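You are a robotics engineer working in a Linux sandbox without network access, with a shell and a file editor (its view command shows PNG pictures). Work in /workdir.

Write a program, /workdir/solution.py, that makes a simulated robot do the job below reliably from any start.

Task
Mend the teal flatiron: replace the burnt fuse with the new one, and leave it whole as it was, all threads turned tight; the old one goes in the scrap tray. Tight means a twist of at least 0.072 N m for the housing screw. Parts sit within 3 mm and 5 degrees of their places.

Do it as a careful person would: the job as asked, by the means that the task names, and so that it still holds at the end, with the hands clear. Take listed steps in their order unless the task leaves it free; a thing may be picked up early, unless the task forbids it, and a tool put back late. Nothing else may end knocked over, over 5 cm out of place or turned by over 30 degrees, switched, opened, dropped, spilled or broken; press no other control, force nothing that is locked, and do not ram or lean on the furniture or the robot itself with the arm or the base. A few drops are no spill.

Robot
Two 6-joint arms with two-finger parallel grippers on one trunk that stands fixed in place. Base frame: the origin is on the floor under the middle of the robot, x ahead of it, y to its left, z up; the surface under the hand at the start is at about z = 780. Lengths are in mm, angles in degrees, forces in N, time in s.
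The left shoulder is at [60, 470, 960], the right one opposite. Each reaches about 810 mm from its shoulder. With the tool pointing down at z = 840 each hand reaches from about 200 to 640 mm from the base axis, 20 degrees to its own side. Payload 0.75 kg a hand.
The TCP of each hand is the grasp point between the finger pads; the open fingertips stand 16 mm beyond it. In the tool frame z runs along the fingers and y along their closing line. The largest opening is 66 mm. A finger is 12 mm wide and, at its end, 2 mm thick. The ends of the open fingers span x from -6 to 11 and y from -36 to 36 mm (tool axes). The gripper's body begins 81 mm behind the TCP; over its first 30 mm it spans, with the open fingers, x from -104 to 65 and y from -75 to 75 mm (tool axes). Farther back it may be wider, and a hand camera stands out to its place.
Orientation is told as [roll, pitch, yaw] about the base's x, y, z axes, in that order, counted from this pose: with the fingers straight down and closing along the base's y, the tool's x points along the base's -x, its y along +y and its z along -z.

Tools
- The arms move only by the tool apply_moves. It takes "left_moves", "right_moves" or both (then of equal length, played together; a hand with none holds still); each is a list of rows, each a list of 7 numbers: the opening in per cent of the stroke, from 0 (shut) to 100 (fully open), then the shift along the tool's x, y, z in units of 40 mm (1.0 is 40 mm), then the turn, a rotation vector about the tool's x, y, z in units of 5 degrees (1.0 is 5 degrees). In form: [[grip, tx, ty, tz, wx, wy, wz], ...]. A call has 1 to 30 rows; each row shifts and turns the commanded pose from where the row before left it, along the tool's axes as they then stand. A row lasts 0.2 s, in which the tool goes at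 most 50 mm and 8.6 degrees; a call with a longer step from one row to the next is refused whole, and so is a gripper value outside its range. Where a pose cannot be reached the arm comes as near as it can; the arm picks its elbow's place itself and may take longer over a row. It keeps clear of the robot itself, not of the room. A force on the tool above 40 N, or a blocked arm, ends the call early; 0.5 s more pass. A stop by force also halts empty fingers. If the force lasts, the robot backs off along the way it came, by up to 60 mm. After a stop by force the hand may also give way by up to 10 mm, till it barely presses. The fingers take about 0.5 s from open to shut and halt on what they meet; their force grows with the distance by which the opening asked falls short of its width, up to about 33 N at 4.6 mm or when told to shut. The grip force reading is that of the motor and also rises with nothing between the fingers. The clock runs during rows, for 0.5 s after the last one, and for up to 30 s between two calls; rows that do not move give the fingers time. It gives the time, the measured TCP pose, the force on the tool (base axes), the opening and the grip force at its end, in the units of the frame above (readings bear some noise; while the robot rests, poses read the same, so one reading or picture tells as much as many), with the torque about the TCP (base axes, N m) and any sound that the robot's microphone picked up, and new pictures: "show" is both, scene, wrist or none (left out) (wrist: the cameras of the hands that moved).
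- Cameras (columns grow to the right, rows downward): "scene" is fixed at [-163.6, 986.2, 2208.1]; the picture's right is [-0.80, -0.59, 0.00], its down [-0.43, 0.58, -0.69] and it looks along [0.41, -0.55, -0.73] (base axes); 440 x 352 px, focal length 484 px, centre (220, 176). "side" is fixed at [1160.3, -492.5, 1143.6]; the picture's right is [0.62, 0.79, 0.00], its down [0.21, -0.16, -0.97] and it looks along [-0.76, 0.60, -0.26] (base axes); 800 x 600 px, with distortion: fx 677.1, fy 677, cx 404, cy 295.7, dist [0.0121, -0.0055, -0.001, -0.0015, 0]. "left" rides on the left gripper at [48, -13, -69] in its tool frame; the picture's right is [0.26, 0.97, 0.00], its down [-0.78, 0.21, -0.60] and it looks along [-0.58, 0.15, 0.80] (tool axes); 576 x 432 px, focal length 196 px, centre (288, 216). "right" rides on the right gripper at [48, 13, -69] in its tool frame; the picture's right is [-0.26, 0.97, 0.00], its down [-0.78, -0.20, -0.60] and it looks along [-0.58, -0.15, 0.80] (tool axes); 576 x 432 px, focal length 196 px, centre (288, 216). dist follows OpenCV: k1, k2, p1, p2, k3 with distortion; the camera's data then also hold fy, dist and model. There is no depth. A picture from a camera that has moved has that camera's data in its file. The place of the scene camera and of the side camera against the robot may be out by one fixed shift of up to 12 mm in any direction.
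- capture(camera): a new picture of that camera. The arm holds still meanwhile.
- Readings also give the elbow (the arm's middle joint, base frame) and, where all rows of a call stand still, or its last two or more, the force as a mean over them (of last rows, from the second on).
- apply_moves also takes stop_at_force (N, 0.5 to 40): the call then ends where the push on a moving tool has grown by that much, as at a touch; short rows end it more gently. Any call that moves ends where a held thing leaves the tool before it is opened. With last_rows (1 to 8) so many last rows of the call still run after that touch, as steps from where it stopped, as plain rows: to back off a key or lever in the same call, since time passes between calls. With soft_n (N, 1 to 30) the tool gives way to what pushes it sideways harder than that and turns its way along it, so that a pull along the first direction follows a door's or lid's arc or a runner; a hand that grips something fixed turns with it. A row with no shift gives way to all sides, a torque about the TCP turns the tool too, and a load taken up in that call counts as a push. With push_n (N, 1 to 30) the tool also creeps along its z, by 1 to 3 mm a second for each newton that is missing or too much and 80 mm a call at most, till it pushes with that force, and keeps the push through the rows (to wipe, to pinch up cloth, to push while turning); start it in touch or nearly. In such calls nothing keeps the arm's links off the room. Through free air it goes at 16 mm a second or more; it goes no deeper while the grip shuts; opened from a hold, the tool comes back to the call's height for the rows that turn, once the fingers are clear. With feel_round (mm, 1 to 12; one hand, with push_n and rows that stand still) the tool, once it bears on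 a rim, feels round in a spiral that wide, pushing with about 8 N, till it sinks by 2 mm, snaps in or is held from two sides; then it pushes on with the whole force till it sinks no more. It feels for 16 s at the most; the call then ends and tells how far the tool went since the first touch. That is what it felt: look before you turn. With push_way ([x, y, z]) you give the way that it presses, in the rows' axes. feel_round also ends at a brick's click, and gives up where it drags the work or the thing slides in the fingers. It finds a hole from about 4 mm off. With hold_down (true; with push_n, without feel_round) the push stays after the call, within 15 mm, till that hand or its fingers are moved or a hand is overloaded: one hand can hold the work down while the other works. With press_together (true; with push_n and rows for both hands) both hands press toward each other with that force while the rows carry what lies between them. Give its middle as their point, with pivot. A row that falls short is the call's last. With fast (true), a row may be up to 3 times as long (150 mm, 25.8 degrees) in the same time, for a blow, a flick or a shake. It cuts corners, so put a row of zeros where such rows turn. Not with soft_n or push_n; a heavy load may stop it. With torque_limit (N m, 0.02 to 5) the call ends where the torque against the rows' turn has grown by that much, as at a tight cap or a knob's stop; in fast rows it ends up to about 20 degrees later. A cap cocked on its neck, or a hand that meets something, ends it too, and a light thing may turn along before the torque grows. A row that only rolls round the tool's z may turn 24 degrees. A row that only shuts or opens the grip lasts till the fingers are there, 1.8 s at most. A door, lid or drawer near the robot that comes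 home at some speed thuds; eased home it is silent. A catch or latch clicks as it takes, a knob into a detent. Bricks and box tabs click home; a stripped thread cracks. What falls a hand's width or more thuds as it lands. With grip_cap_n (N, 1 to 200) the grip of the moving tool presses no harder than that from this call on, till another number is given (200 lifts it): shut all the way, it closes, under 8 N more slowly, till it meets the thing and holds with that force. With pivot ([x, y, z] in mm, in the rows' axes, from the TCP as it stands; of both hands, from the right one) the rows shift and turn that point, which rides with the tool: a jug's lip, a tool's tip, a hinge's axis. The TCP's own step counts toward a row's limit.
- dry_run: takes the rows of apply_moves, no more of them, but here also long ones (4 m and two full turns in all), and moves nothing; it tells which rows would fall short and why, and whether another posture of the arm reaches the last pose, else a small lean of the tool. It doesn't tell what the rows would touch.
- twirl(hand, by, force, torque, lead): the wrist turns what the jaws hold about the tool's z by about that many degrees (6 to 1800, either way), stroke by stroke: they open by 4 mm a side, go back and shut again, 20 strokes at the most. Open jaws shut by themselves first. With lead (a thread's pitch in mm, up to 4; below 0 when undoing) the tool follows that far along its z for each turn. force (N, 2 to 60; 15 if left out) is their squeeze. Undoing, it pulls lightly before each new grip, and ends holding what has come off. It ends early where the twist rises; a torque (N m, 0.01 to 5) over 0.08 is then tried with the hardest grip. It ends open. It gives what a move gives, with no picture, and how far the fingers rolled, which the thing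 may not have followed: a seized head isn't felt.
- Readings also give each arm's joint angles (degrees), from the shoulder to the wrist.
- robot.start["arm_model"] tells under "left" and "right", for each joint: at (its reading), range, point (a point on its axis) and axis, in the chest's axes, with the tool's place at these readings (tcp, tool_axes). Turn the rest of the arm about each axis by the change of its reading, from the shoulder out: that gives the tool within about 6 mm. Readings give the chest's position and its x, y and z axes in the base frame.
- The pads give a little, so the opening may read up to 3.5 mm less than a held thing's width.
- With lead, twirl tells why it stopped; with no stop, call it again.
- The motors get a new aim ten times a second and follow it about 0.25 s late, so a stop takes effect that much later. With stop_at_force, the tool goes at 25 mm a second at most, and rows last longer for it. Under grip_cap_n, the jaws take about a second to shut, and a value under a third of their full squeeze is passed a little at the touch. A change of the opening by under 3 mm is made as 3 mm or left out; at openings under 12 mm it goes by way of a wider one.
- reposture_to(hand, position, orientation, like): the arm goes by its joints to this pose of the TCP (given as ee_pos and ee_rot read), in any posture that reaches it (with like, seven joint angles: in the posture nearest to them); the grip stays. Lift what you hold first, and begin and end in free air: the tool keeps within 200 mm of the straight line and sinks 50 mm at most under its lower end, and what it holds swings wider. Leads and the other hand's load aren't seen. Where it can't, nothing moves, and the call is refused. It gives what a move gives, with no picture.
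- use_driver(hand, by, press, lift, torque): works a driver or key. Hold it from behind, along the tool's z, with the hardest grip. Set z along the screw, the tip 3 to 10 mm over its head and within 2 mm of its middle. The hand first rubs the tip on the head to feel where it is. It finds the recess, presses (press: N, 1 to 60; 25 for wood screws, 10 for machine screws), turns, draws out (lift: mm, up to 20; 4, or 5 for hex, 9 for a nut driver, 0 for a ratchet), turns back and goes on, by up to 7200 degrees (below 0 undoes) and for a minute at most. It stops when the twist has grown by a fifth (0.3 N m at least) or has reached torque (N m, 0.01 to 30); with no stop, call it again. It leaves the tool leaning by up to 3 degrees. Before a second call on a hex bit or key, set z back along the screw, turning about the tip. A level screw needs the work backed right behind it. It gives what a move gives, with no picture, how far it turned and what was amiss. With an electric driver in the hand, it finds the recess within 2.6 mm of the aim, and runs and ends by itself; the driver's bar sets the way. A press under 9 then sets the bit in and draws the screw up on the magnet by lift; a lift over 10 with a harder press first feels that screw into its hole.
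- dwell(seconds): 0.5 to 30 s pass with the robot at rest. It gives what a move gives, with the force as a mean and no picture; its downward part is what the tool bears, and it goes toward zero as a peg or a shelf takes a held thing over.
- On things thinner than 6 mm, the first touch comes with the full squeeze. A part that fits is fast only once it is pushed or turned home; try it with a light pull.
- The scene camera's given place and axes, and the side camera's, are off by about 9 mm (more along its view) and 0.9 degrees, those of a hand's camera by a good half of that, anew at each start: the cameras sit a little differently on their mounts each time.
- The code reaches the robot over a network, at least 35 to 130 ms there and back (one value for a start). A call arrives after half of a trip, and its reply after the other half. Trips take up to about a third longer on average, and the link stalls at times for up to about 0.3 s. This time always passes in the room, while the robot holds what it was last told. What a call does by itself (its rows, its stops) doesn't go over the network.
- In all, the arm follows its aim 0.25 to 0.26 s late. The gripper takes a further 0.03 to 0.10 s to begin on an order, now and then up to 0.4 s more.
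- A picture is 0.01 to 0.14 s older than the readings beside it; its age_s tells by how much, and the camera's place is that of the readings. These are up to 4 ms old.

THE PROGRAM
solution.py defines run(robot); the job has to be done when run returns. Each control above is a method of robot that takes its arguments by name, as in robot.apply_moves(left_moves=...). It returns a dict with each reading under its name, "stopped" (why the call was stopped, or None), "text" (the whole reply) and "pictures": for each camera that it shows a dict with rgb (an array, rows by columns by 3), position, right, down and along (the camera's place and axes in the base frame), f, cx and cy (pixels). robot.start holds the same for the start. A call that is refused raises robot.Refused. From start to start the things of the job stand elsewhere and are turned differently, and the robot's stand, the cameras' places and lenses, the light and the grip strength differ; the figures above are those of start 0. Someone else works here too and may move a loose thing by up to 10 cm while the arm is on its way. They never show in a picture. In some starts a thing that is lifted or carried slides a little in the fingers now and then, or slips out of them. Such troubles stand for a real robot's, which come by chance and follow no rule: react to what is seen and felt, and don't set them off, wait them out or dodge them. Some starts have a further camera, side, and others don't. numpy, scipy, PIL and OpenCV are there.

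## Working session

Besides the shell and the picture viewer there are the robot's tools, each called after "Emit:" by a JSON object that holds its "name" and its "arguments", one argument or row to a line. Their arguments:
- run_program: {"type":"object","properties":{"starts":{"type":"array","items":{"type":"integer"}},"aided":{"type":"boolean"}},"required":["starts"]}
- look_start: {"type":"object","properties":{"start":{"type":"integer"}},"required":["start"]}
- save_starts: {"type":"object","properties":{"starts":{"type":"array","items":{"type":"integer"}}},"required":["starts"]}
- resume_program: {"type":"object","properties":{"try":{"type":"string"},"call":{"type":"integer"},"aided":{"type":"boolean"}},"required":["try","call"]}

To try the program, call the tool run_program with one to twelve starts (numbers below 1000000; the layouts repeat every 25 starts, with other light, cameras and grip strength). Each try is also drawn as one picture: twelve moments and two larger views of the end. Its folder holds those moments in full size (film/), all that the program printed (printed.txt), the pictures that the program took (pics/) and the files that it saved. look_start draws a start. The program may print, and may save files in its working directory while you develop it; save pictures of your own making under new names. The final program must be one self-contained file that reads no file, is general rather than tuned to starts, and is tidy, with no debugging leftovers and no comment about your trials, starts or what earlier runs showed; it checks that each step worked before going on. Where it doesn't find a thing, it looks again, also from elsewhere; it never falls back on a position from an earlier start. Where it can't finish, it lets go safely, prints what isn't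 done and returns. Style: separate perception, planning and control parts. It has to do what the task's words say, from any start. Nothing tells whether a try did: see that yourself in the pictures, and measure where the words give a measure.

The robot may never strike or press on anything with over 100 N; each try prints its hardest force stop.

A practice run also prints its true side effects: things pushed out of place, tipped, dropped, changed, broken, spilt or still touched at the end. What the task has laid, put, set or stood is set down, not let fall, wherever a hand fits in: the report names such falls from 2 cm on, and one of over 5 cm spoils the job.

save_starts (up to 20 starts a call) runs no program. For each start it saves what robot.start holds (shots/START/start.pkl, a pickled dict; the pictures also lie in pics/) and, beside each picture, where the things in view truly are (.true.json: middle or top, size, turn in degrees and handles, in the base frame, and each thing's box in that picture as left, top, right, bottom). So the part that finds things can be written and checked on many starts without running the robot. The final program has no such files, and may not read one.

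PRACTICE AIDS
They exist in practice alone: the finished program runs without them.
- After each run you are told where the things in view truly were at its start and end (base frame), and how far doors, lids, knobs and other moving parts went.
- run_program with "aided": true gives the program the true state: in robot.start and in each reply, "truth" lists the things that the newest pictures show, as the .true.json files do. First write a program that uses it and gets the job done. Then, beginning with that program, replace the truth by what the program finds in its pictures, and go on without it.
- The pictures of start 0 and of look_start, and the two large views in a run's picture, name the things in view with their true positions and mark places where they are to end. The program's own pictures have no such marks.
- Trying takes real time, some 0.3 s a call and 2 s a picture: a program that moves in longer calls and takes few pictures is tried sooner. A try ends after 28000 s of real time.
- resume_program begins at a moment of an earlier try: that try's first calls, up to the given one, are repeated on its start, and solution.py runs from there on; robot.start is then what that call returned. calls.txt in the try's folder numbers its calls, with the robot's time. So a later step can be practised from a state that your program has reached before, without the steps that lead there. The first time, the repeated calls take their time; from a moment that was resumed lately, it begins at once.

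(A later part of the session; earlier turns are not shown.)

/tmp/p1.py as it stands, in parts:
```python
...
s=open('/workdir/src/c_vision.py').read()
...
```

```bash
cd /workdir; cat > /tmp/mont.py <<'E'
import sys,glob,cv2,numpy as np,re
run,cam,lo,hi,out=sys.argv[1],sys.argv[2],int(sys.argv[3]),int(sys.argv[4]),sys.argv[5]
fs=[f for f in sorted(glob.glob(run+'/pics/*_%s.png'%cam),key=lambda f:int(f.split('/')[-1].split('_')[0])) if lo<=int(f.split('/')[-1].split('_')[0])<=hi][:20]
T=[]
for f in fs:
    im=cv2.imread(f)[150:290,215:355]
    im=cv2.resize(im,None,fx=2.4,fy=2.4,interpolation=cv2.INTER_CUBIC)
    cv2.putText(im,f.split('/')[-1][:4],(4,18),0,0.6,(0,255,255),2);T.append(im)
while len(T)%5:T.append(T[0]*0)
cv2.imwrite(out,np.vstack([np.hstack(T[i:i+5]) for i in range(0,len(T),5)]))
E
ls runs/065_start239/pics/*.png | sed 's/.*\///' | sort -n | tr '\n' ' '; echo; ls runs/065_start242/pics/*.png | sed 's/.*\///' | sort -n | tr '\n' ' '; echo; head -3 runs/065_start239/calls.txt; sed -n '265,400p' runs/065_start239/calls.txt | cut -c1-110 | awk 'NR%3==0'
```

```text
000_left.png 000_right.png 000_scene.png 000_side.png 007_left.png 010_left.png 014_left.png 018_left.png 022_left.png 026_left.png 030_left.png 035_left.png 039_left.png 043_left.png 052_right.png 057_right.png 061_right.png 066_right.png 070_right.png 073_right.png 078_right.png 082_right.png 087_right.png 091_right.png 095_right.png 098_right.png 102_right.png 108_left.png 118_right.png 121_right.png 149_right.png 162_right.png 166_right.png 177_left.png 181_left.png 207_left.png 211_left.png 227_left.png 238_left.png 266_left.png 274_left.png 283_left.png 297_left.png 303_left.png 309_left.png 313_left.png 341_left.png 356_left.png 363_left.png 369_left.png 375_left.png 380_left.png 384_left.png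 404_left.png 422_left.png 428_left.png 433_left.png 439_left.png 443_left.png 456_left.png 463_left.png 470_left.png 475_left.png 480_left.png 484_left.png 499_left.png 506_left.png 511_left.png 516_left.png 521_left.png 525_left.png 538_left.png 544_left.png 556_left.png 563_left.png 568_left.png 572_left.png 586_left.png 591_left.png 598_left.png 604_left.png 609_left.png 613_left.png 631_left.png 637_left.png 643_left.png 649_left.png 
000_left.png 000_right.png 000_scene.png 000_side.png 007_left.png 010_left.png 014_left.png 017_left.png 021_left.png 025_left.png 029_left.png 033_left.png 037_left.png 041_left.png 049_right.png 053_right.png 057_right.png 061_right.png 065_right.png 070_right.png 074_right.png 077_right.png 081_right.png 084_right.png 088_right.png 091_right.png 095_right.png 101_left.png 112_right.png 115_right.png 139_right.png 149_right.png 154_right.png 164_left.png 167_left.png 193_left.png 197_left.png 215_left.png 219_left.png 251_left.png 263_left.png 272_left.png 283_left.png 296_left.png 309_right.png 313_right.png 325_right.png 337_right.png 360_right.png 371_right.png 383_right.png 397_right.png 401_right.png 411_right.png 421_right.png 434_right.png 451_right.png 461_right.png 471_right.png 480_right.png 490_right.png 495_right.png 499_right.png 529_right.png 551_right.png 564_right.png 569_right.png 573_right.png 595_right.png 612_right.png 622_right.png 627_right.png 636_right.png 642_right.png 646_right.png 657_right.png 662_right.png 666_right.png 682_right.png 688_right.png 692_right.png 714_right.png 739_right.png 760_right.png 782_right.png 805_right.png 810_right.png 814_right.png 819_right.png 823_right.png 
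1 0.8 s reposture_to
2 1.6 s reposture_to
3 6.3 s apply_moves
267 571.4 s reposture_to
270 574.0 s apply_moves
273 577.4 s apply_moves
276 580.0 s apply_moves
279 583.0 s apply_moves
282 586.1 s apply_moves
285 591.1 s apply_moves
288 594.2 s apply_moves
291 598.4 s apply_moves
294 601.3 s apply_moves
297 605.1 s apply_moves
300 607.6 s apply_moves
303 610.5 s apply_moves
306 613.5 s apply_moves
309 616.5 s apply_moves
312 626.1 s apply_moves
315 628.4 s apply_moves
318 638.1 s apply_moves
321 640.5 s apply_moves
324 649.0 s apply_moves
327 651.4 s apply_moves
330 660.8 s apply_moves
333 662.8 s reposture_to
336 667.5 s reposture_to
339 670.1 s apply_moves
342 672.4 s apply_moves
345 675.2 s apply_moves
348 678.3 s apply_moves
351 681.3 s apply_moves
354 684.2 s apply_moves
357 687.0 s reposture_to
360 695.1 s capture
363 698.1 s apply_moves
366 701.1 s apply_moves
369 704.0 s reposture_to
372 707.0 s apply_moves
375 716.4 s apply_moves
378 718.8 s apply_moves
381 728.5 s apply_moves
384 730.7 s apply_moves
387 740.2 s apply_moves
390 742.7 s apply_moves
393 746.1 s capture
396 749.6 s apply_moves
399 752.0 s reposture_to
```

```bash
cd /workdir; python3 /tmp/mont.py runs/065_start239 left 205 430 /tmp/m239.png; python3 /tmp/mont.py runs/065_start242 right 360 640 /tmp/m242.png; sed -n '200,266p' runs/065_start239/calls.txt | tr '\n' ';' | sed 's/apply_moves/m/g'; echo; sed -n '305,500p' runs/065_start242/calls.txt | tr '\n' ';' | sed 's/apply_moves/m/g'
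```

```text
200 369.7 s m;201 370.7 s m;202 377.1 s m;203 379.6 s m;204 379.7 s capture;205 381.0 s m;206 381.8 s reposture_to;207 382.9 s m;208 383.9 s m;209 384.9 s m;210 385.9 s m;211 386.9 s m;212 387.8 s reposture_to;213 389.2 s m;214 391.4 s m;215 392.4 s m;216 393.6 s m;217 394.4 s reposture_to;218 395.9 s m;219 398.1 s m;220 399.1 s m;221 400.3 s m;222 401.7 s m;223 402.5 s reposture_to;224 409.9 s m;225 417.9 s m;226 425.8 s m;227 433.4 s m;228 440.8 s m;229 441.6 s m;230 441.7 s capture;231 442.8 s m;232 443.8 s m;233 444.8 s m;234 445.7 s reposture_to;235 453.1 s m;236 454.1 s m;237 454.2 s capture;238 455.1 s reposture_to;239 462.7 s m;240 470.6 s m;241 478.0 s m;242 485.4 s m;243 493.0 s m;244 494.0 s m;245 494.1 s capture;246 495.2 s m;247 496.2 s m;248 497.3 s m;249 498.3 s m;250 499.1 s reposture_to;251 506.9 s m;252 515.1 s m;253 523.3 s m;254 531.5 s m;255 539.7 s m;256 540.5 s m;257 540.6 s capture;258 541.7 s reposture_to;259 549.0 s m;260 556.8 s m;261 564.6 s m;262 565.6 s m;263 565.7 s capture;264 566.7 s reposture_to;265 568.1 s m;266 570.6 s m;
305 620.8 s m;306 622.5 s m;307 623.8 s m;308 625.0 s m;309 625.7 s reposture_to;310 627.1 s m;311 629.2 s m;312 630.5 s m;313 631.7 s m;314 633.0 s m;315 633.8 s reposture_to;316 639.0 s m;317 639.9 s m;318 640.0 s capture;319 640.9 s reposture_to;320 641.9 s m;321 642.8 s m;322 643.8 s m;323 644.7 s m;324 645.7 s m;325 646.7 s m;326 647.5 s reposture_to;327 653.7 s m;328 654.5 s m;329 654.5 s capture;330 655.5 s reposture_to;331 656.5 s m;332 657.4 s m;333 658.4 s m;334 659.4 s m;335 660.3 s m;336 661.3 s m;337 662.1 s reposture_to;338 666.9 s m;339 667.7 s m;340 667.7 s capture;341 668.7 s reposture_to;342 670.6 s m;343 671.6 s m;344 672.4 s reposture_to;345 673.3 s m;346 674.3 s m;347 675.2 s m;348 676.2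 s m;349 677.2 s m;350 678.1 s m;351 678.9 s reposture_to;352 685.8 s m;353 686.5 s m;354 686.6 s capture;355 687.5 s reposture_to;356 695.2 s m;357 696.0 s m;358 696.0 s capture;359 697.0 s reposture_to;360 698.5 s m;361 699.5 s m;362 700.5 s m;363 701.3 s reposture_to;364 709.0 s m;365 716.4 s m;366 717.3 s m;367 717.4 s capture;368 718.3 s reposture_to;369 719.3 s m;370 720.2 s m;371 721.2 s m;372 722.0 s reposture_to;373 728.9 s m;374 736.8 s m;375 744.9 s m;376 745.9 s m;377 745.9 s capture;378 746.9 s reposture_to;379 747.9 s m;380 748.8 s m;381 749.8 s m;382 750.8 s m;383 751.6 s reposture_to;384 758.3 s m;385 765.9 s m;386 773.6 s m;387 780.5 s m;388 781.4 s m;389 781.5 s capture;390 782.4 s reposture_to;391 783.3 s m;392 784.3 s m;393 785.3 s m;394 786.2 s m;395 787.2 s m;396 788.1 s m;397 789.1 s m;398 790.1 s m;399 791.0 s m;400 792.0 s m;401 792.8 s reposture_to;402 800.6 s m;403 808.8 s m;404 809.6 s m;405 809.6 s capture;406 810.6 s reposture_to;407 811.5 s m;408 812.5 s m;409 813.3 s reposture_to;410 821.0 s m;411 829.4 s m;412 837.3 s m;413 838.3 s m;414 838.3 s capture;415 839.5 s m;416 840.3 s reposture_to;417 848.0 s m;418 855.4 s m;419 863.6 s m;420 871.5 s m;421 879.0 s m;422 880.0 s m;423 880.0 s capture;424 881.3 s m;425 882.0 s reposture_to;426 889.2 s m;427 897.0 s m;428 905.3 s m;429 913.5 s m;430 921.4 s m;431 922.2 s m;432 922.2 s capture;433 923.4 s m;434 924.4 s m;435 925.1 s reposture_to;436 931.6 s m;437 939.6 s m;438 948.1 s m;439 955.7 s m;440 956.6 s m;441 956.7 s capture;442 957.6 s reposture_to;443 959.0 s m;444 964.7 s m;445 965.5 s reposture_to;446 965.5 s capture;447 967.5 s m;448 968.6 s m;449 969.4 s m;450 969.4 s capture;451 971.4 s m;452 972.1 s reposture_to;453 972.9 s reposture_to;454 973.9 s m;455 974.8 s m;456 975.8 s m;457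 976.7 s m;458 977.7 s m;459 978.7 s m;460 979.6 s m;461 980.6 s m;462 981.4 s reposture_to;463 984.5 s m;464 985.5 s m;465 986.5 s m;466 987.4 s m;467 988.4 s m;468 989.4 s m;469 990.3 s m;470 991.3 s m;471 992.9 s m;472 993.6 s m;473 994.4 s reposture_to;474 995.5 s m;475 997.6 s m;476 998.3 s reposture_to;477 999.3 s m;478 1000.2 s m;479 1000.3 s capture;480 1002.7 s m;481 1003.5 s reposture_to;482 1004.2 s reposture_to;483 1005.2 s m;484 1006.1 s m;485 1007.1 s m;486 1008.1 s m;487 1009.0 s m;488 1010.0 s m;489 1011.0 s m;490 1012.0 s m;491 1012.7 s reposture_to;492 1016.1 s m;493 1017.7 s m;494 1018.4 s m;495 1019.2 s reposture_to;496 1020.3 s m;497 1022.5 s m;498 1023.3 s reposture_to;499 1024.3 s m;500 1025.2 s m;
```

View /tmp/m239.png

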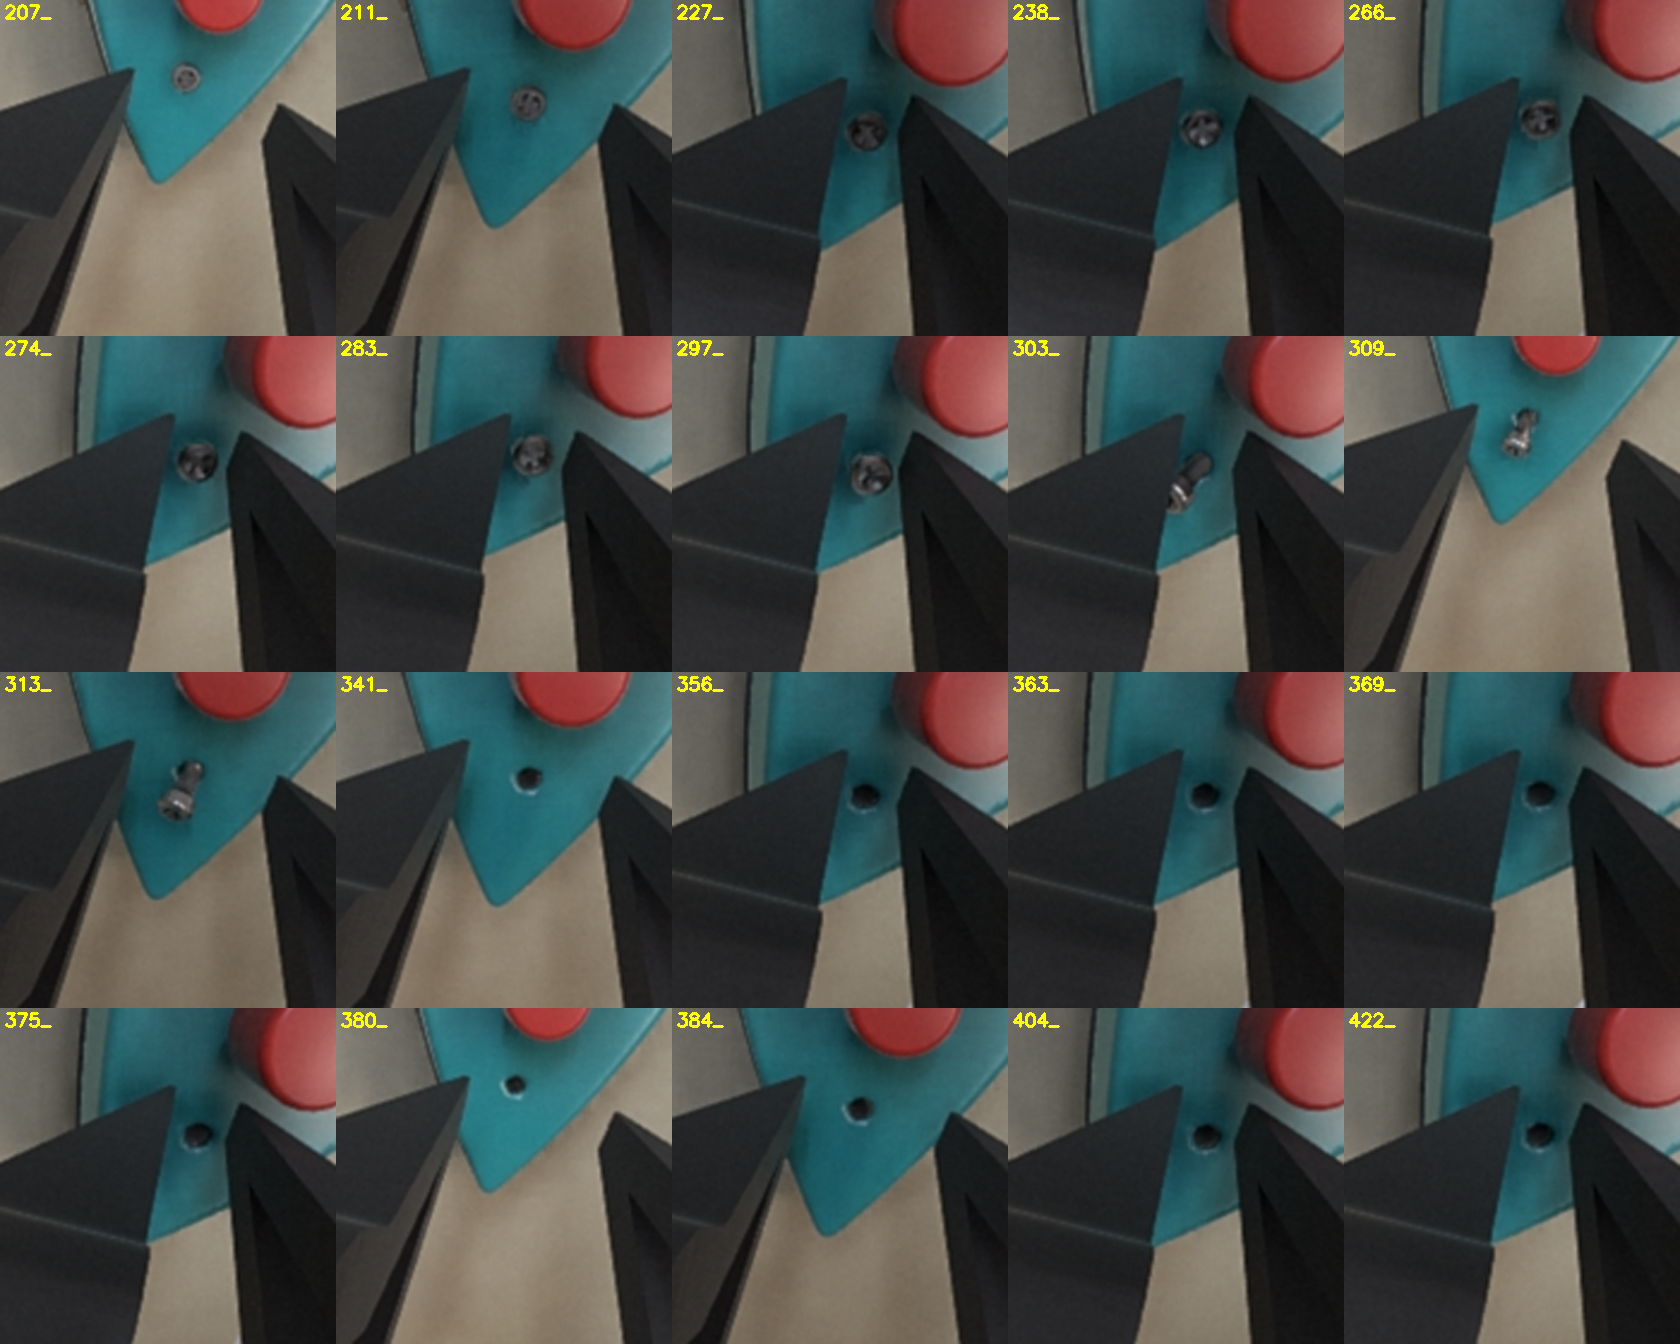

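View /tmp/m242.png

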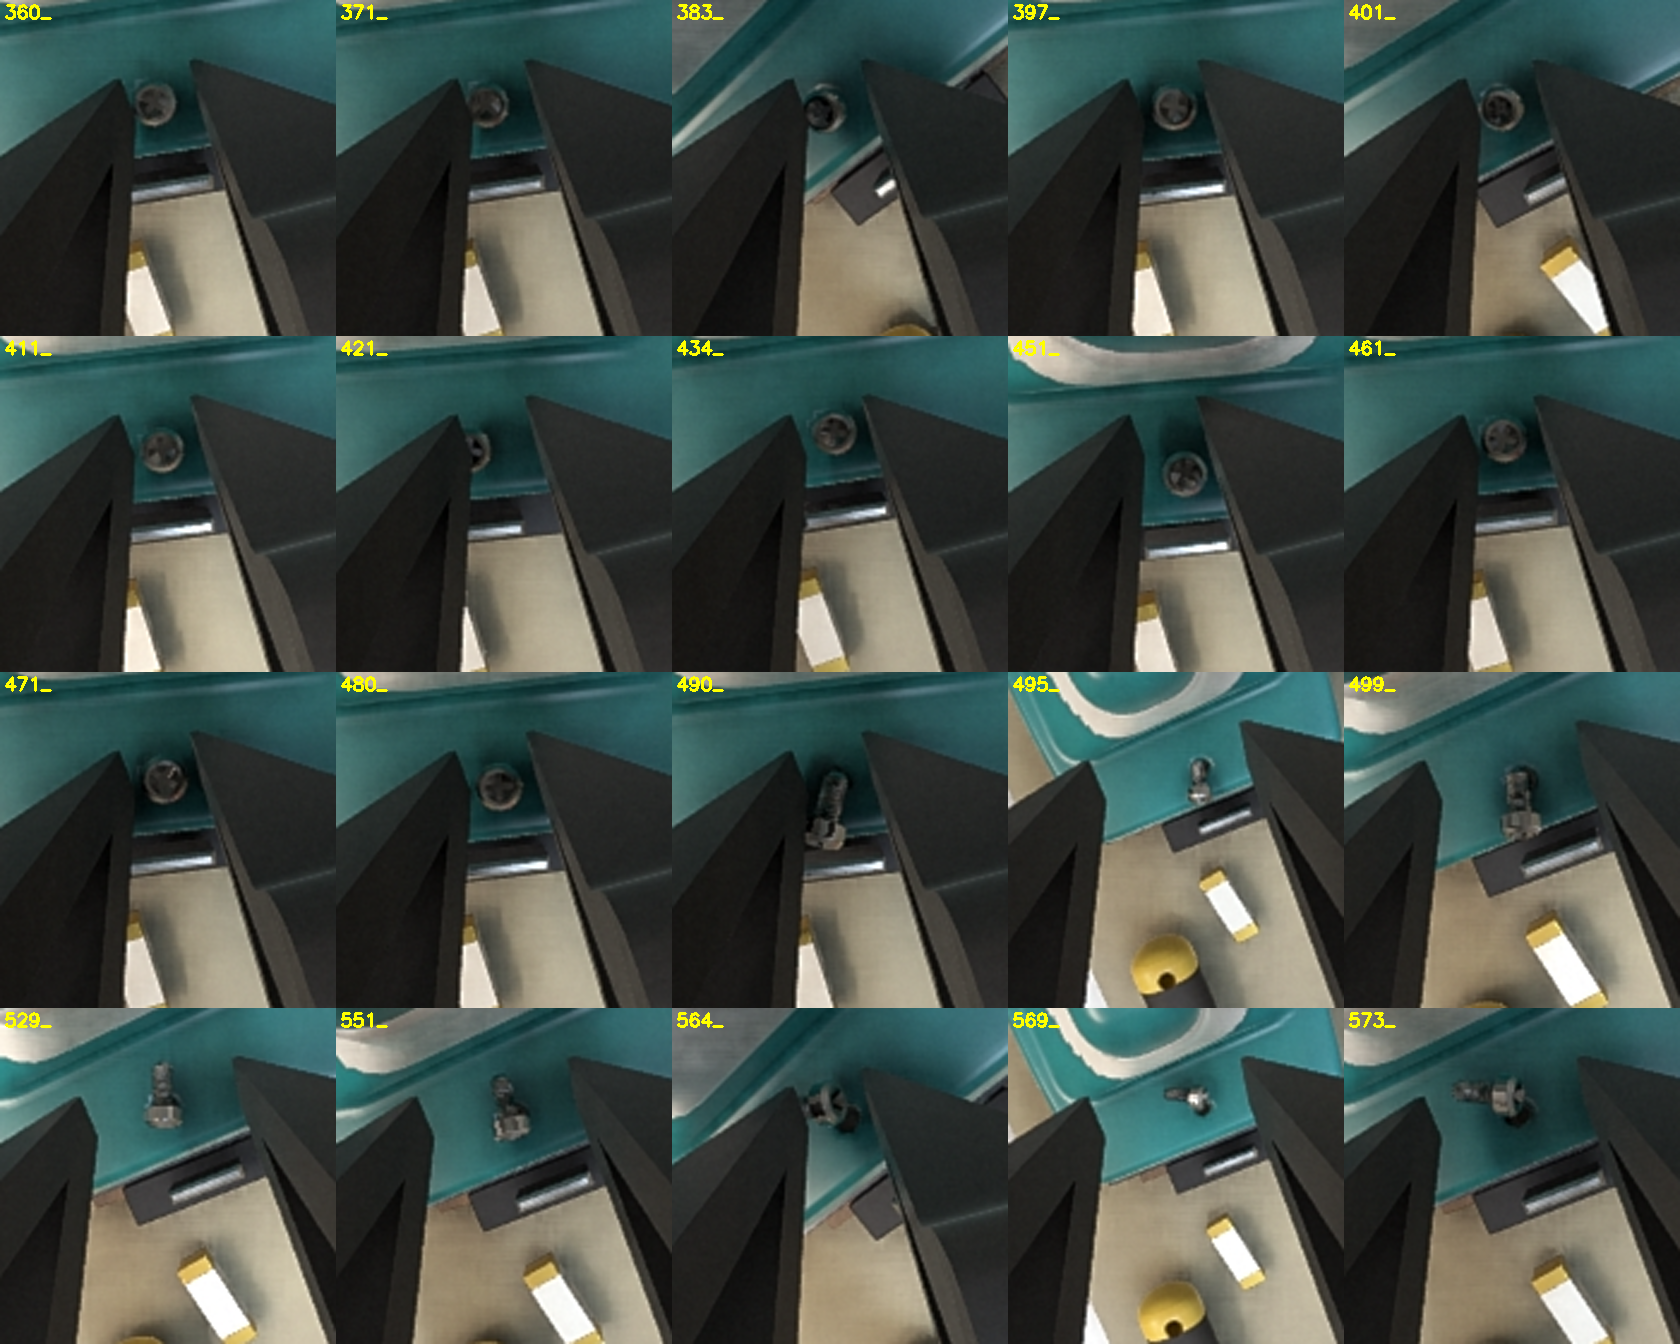

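```bash
cd /workdir; cat dev/turns.py | head -60; ls -d runs/06[234]_*| tr '\n' ' '; sed -n '/def strokes/,/^    def [a-r]/p' src/e_arm.py; sed -n '/def turning_stance/,/^    def [a-s]/p' src/d_plan.py; sed -n '/def open_up/,/def any_grip/p;/def draw_out/,/def leave_in/p' src/f_job.py; sed -n 1,22p src/f_job.py
```

```text
"""true screw angle over a run: turns.py run"""
import sys,pickle,glob,re,numpy as np
for run in sys.argv[1:]:
    d='/workdir/runs/'+run; D=pickle.load(open(d+'/views.pkl','rb'))[1]; L=open(d+'/log.txt').read().splitlines()
    fing={}; acc={'rear':0,'nose':0}; end=None
    for l in L:
        m=re.search(r'>stand_over (\w+)',l)
        if m: end=m.group(1)
        m=re.search(r'<strokes \[(\d+),([-\d.]+),',l)
        if m: acc[end]-=int(m.group(1))*float(m.group(2))
        m=re.search(r'VIEW (\d+)',l)
        if m: fing[int(m.group(1))]=dict(acc)
    for end,sgn in(('rear',-1),('nose',1)):
        tot=0; last=0; lf=0; out=[]
        for k,v in enumerate(D):
            sp=[t for t in v['truth'] if t['name']=='black skirt' or t['name']=='grey soleplate']
            if sp: ref=sp[0]
            for t in v['truth']:
                if t['name']=='housing screw' and (t['centre'][1]-ref['centre'][1])*sgn>0 and k in fing:
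                    a=t['yaw']-ref['yaw']; e=(fing[k][end]-lf)*.8; step=e+(a-last-e+180)%360-180
                    if abs(step)>3 or e: out.append('%d:%.0f/%.0f z%d'%(k,tot+step,fing[k][end],t['centre'][2]))
                    tot+=step; last=a; lf=fing[k][end]
        print(run,end,' '.join(out))
runs/062_start125 runs/062_start126 runs/062_start127 runs/062_start128 runs/062_start129 runs/062_start130 runs/062_start133 runs/062_start137 runs/062_start142 runs/062_start147 runs/062_start166 runs/062_start173 runs/063_start175 runs/063_start176 runs/063_start177 runs/063_start178 runs/063_start180 runs/063_start183 runs/063_start185 runs/063_start187 runs/063_start191 runs/063_start192 runs/063_start197 runs/063_start198 runs/064_start200 runs/064_start201 runs/064_start202 runs/064_start203 runs/064_start204 runs/064_start205 runs/064_start208 runs/064_start210 runs/064_start212 runs/064_start217 runs/064_start222 runs/064_start223     def strokes(self, count, angle, opening, shut):
        """Opens, rolls back, shuts and rolls on by an angle, so many times; ends shut."""
        def rows(grip, roll):
            pieces = max(2, int(np.ceil(abs(roll) / 23)))
            return [[grip, 0, 0, 0, 0, 0, share] for share in [0] + [roll / pieces] * pieces + [0]]
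        self.opening = shut
        return self.send((rows(opening, -angle) + rows(shut, angle)) * count)
    def turning_stance(self, end):
        """How to stand over a screw to turn it: upright, in line with the iron and with a wide swing; or None."""
        def cost(stance):
            return stance.lean - 0.9 * stance.swing + 0.05 * abs(wrap(2 * stance.toward)) + self.strain(stance)

        for stance in sorted(self.stances(end, self.arms, (22.5, 18, 14)), key=cost):
            poses = [stance_pose(stance, self.bench.iron.pose, side * stance.swing) for side in (1, -1, 0)]
            if self.can_stand(stance.arm, poses, 14):
                return stance
        return None

    def cradle(self, start, shifts, opening):
    def draw_out(self, part, grip):
        """Lifts a gripped part out of the iron; puts it back if the iron hangs on it."""
        arm, start = grip.arm, grip.arm.pose
        part.pose = self.iron.pose
        self.iron.shapes = [shape for shape in self.iron.shapes if shape not in part.shapes]
        self.bench.loose.append(part)
        self.held, self.grip = part, grip
        if HOUSING in part.shapes:
            arm.rise(start, 10)
        stopped = arm.line(raised(start, 20), 3)
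        caught = part.latched = part.latched and not arm.popped
        self.check(arm, stopped)
        if HOUSING in part.shapes:
            self.weigh_up()
            caught = np.linalg.norm(offset(grip.pose, self.grip.pose)[3:]) > 4
        for shift in self.planner.way_out(part):
            if not caught and arm.force[2] > -self.HEAVY:
                self.check(arm, arm.line(shifted(start, shift), 5))
        if caught or arm.force[2] < -self.HEAVY:
            arm.sink(start, step=5, free=0.0)
            self.leave_in_seat()
            raise Caught("the %s does not come free" % part.name)

    def leave_in_seat(self):
    def open_up(self, housing, next_parts):
        """Takes the housing off. If a screw holds it, or it drops back, both screws are seen to again."""
        for end in () if housing in self.bench.loose else SCREWS:
            self.undo(end)
        try:
            self.take_off(housing, next_parts)
        except Mishap as mishap:
            if self.fallen or isinstance(mishap, Caught):
                self.out = dict.fromkeys(SCREWS, self.THREAD + (1.0 if self.fallen else -0.5))
            raise

    def any_grip(self, part):


class Job:
    """The steps of the repair."""

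    TRIES = 8
    THREAD, PITCH = 6.15, 0.8
    STROKE_OPENING, LIGHT_GRIP, CRADLE_OPENING, WIDE_OPENING = 13.5, 5.5, 18.0, 30.0
    HEAVY, PINCH = 7.3, 2.0

    def __init__(self, robot):
        self.arms = [Arm(robot, side) for side in ("left", "right")]
        self.parts = iron_parts()
        whole = [SOLEPLATE, BURNT_FUSE, SKIRT, TANK, HOUSING, *HEADS.values(), NEEDLE, HEEL]
        self.bench = Bench(Thing(whole, frame((430, 60, 790)), "iron"))
        self.iron, self.tray = self.bench.iron, Thing([TRAY], np.eye(4), "scrap tray")
        self.planner = Planner(self.bench, self.arms)
        self.at_work = list(self.arms)
        self.held = self.grip = self.helper = self.fallen = None
        self.parked, self.side_views = [], {}
        self.out = dict.fromkeys(SCREWS, 0.0)
```

```bash
cd /workdir; for r in runs/064_start*; do echo "== $r"; timeout 20 python3 dev/turns.py $r 2>&1 | head -34 | cut -c1-150; done | head -150
```

```text
== runs/064_start200
Traceback (most recent call last):
  File "/workdir/dev/turns.py", line 4, in <module>
    d='/workdir/runs/'+run; D=pickle.load(open(d+'/views.pkl','rb'))[1]; L=open(d+'/log.txt').read().splitlines()
                                          ~~~~^^^^^^^^^^^^^^^^^^^^^
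FileNotFoundError: [Errno 2] No such file or directory: '/workdir/runs/runs/064_start200/views.pkl'
== runs/064_start201
Traceback (most recent call last):
  File "/workdir/dev/turns.py", line 4, in <module>
    d='/workdir/runs/'+run; D=pickle.load(open(d+'/views.pkl','rb'))[1]; L=open(d+'/log.txt').read().splitlines()
                                          ~~~~^^^^^^^^^^^^^^^^^^^^^
FileNotFoundError: [Errno 2] No such file or directory: '/workdir/runs/runs/064_start201/views.pkl'
== runs/064_start202
Traceback (most recent call last):
  File "/workdir/dev/turns.py", line 4, in <module>
    d='/workdir/runs/'+run; D=pickle.load(open(d+'/views.pkl','rb'))[1]; L=open(d+'/log.txt').read().splitlines()
                                          ~~~~^^^^^^^^^^^^^^^^^^^^^
FileNotFoundError: [Errno 2] No such file or directory: '/workdir/runs/runs/064_start202/views.pkl'
== runs/064_start203
Traceback (most recent call last):
  File "/workdir/dev/turns.py", line 4, in <module>
    d='/workdir/runs/'+run; D=pickle.load(open(d+'/views.pkl','rb'))[1]; L=open(d+'/log.txt').read().splitlines()
                                          ~~~~^^^^^^^^^^^^^^^^^^^^^
FileNotFoundError: [Errno 2] No such file or directory: '/workdir/runs/runs/064_start203/views.pkl'
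== runs/064_start204
Traceback (most recent call last):
  File "/workdir/dev/turns.py", line 4, in <module>
    d='/workdir/runs/'+run; D=pickle.load(open(d+'/views.pkl','rb'))[1]; L=open(d+'/log.txt').read().splitlines()
                                          ~~~~^^^^^^^^^^^^^^^^^^^^^
FileNotFoundError: [Errno 2] No such file or directory: '/workdir/runs/runs/064_start204/views.pkl'
== runs/064_start205
Traceback (most recent call last):
  File "/workdir/dev/turns.py", line 4, in <module>
    d='/workdir/runs/'+run; D=pickle.load(open(d+'/views.pkl','rb'))[1]; L=open(d+'/log.txt').read().splitlines()
                                          ~~~~^^^^^^^^^^^^^^^^^^^^^
FileNotFoundError: [Errno 2] No such file or directory: '/workdir/runs/runs/064_start205/views.pkl'
== runs/064_start208
Traceback (most recent call last):
  File "/workdir/dev/turns.py", line 4, in <module>
    d='/workdir/runs/'+run; D=pickle.load(open(d+'/views.pkl','rb'))[1]; L=open(d+'/log.txt').read().splitlines()
                                          ~~~~^^^^^^^^^^^^^^^^^^^^^
FileNotFoundError: [Errno 2] No such file or directory: '/workdir/runs/runs/064_start208/views.pkl'
== runs/064_start210
Traceback (most recent call last):
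  File "/workdir/dev/turns.py", line 4, in <module>
    d='/workdir/runs/'+run; D=pickle.load(open(d+'/views.pkl','rb'))[1]; L=open(d+'/log.txt').read().splitlines()
                                          ~~~~^^^^^^^^^^^^^^^^^^^^^
FileNotFoundError: [Errno 2] No such file or directory: '/workdir/runs/runs/064_start210/views.pkl'
== runs/064_start212
Traceback (most recent call last):
  File "/workdir/dev/turns.py", line 4, in <module>
    d='/workdir/runs/'+run; D=pickle.load(open(d+'/views.pkl','rb'))[1]; L=open(d+'/log.txt').read().splitlines()
                                          ~~~~^^^^^^^^^^^^^^^^^^^^^
FileNotFoundError: [Errno 2] No such file or directory: '/workdir/runs/runs/064_start212/views.pkl'
== runs/064_start217
Traceback (most recent call last):
  File "/workdir/dev/turns.py", line 4, in <module>
    d='/workdir/runs/'+run; D=pickle.load(open(d+'/views.pkl','rb'))[1]; L=open(d+'/log.txt').read().splitlines()
                                          ~~~~^^^^^^^^^^^^^^^^^^^^^
FileNotFoundError: [Errno 2] No such file or directory: '/workdir/runs/runs/064_start217/views.pkl'
== runs/064_start222
Traceback (most recent call last):
  File "/workdir/dev/turns.py", line 4, in <module>
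    d='/workdir/runs/'+run; D=pickle.load(open(d+'/views.pkl','rb'))[1]; L=open(d+'/log.txt').read().splitlines()
                                          ~~~~^^^^^^^^^^^^^^^^^^^^^
FileNotFoundError: [Errno 2] No such file or directory: '/workdir/runs/runs/064_start222/views.pkl'
== runs/064_start223
Traceback (most recent call last):
  File "/workdir/dev/turns.py", line 4, in <module>
    d='/workdir/runs/'+run; D=pickle.load(open(d+'/views.pkl','rb'))[1]; L=open(d+'/log.txt').read().splitlines()
                                          ~~~~^^^^^^^^^^^^^^^^^^^^^
FileNotFoundError: [Errno 2] No such file or directory: '/workdir/runs/runs/064_start223/views.pkl'
```

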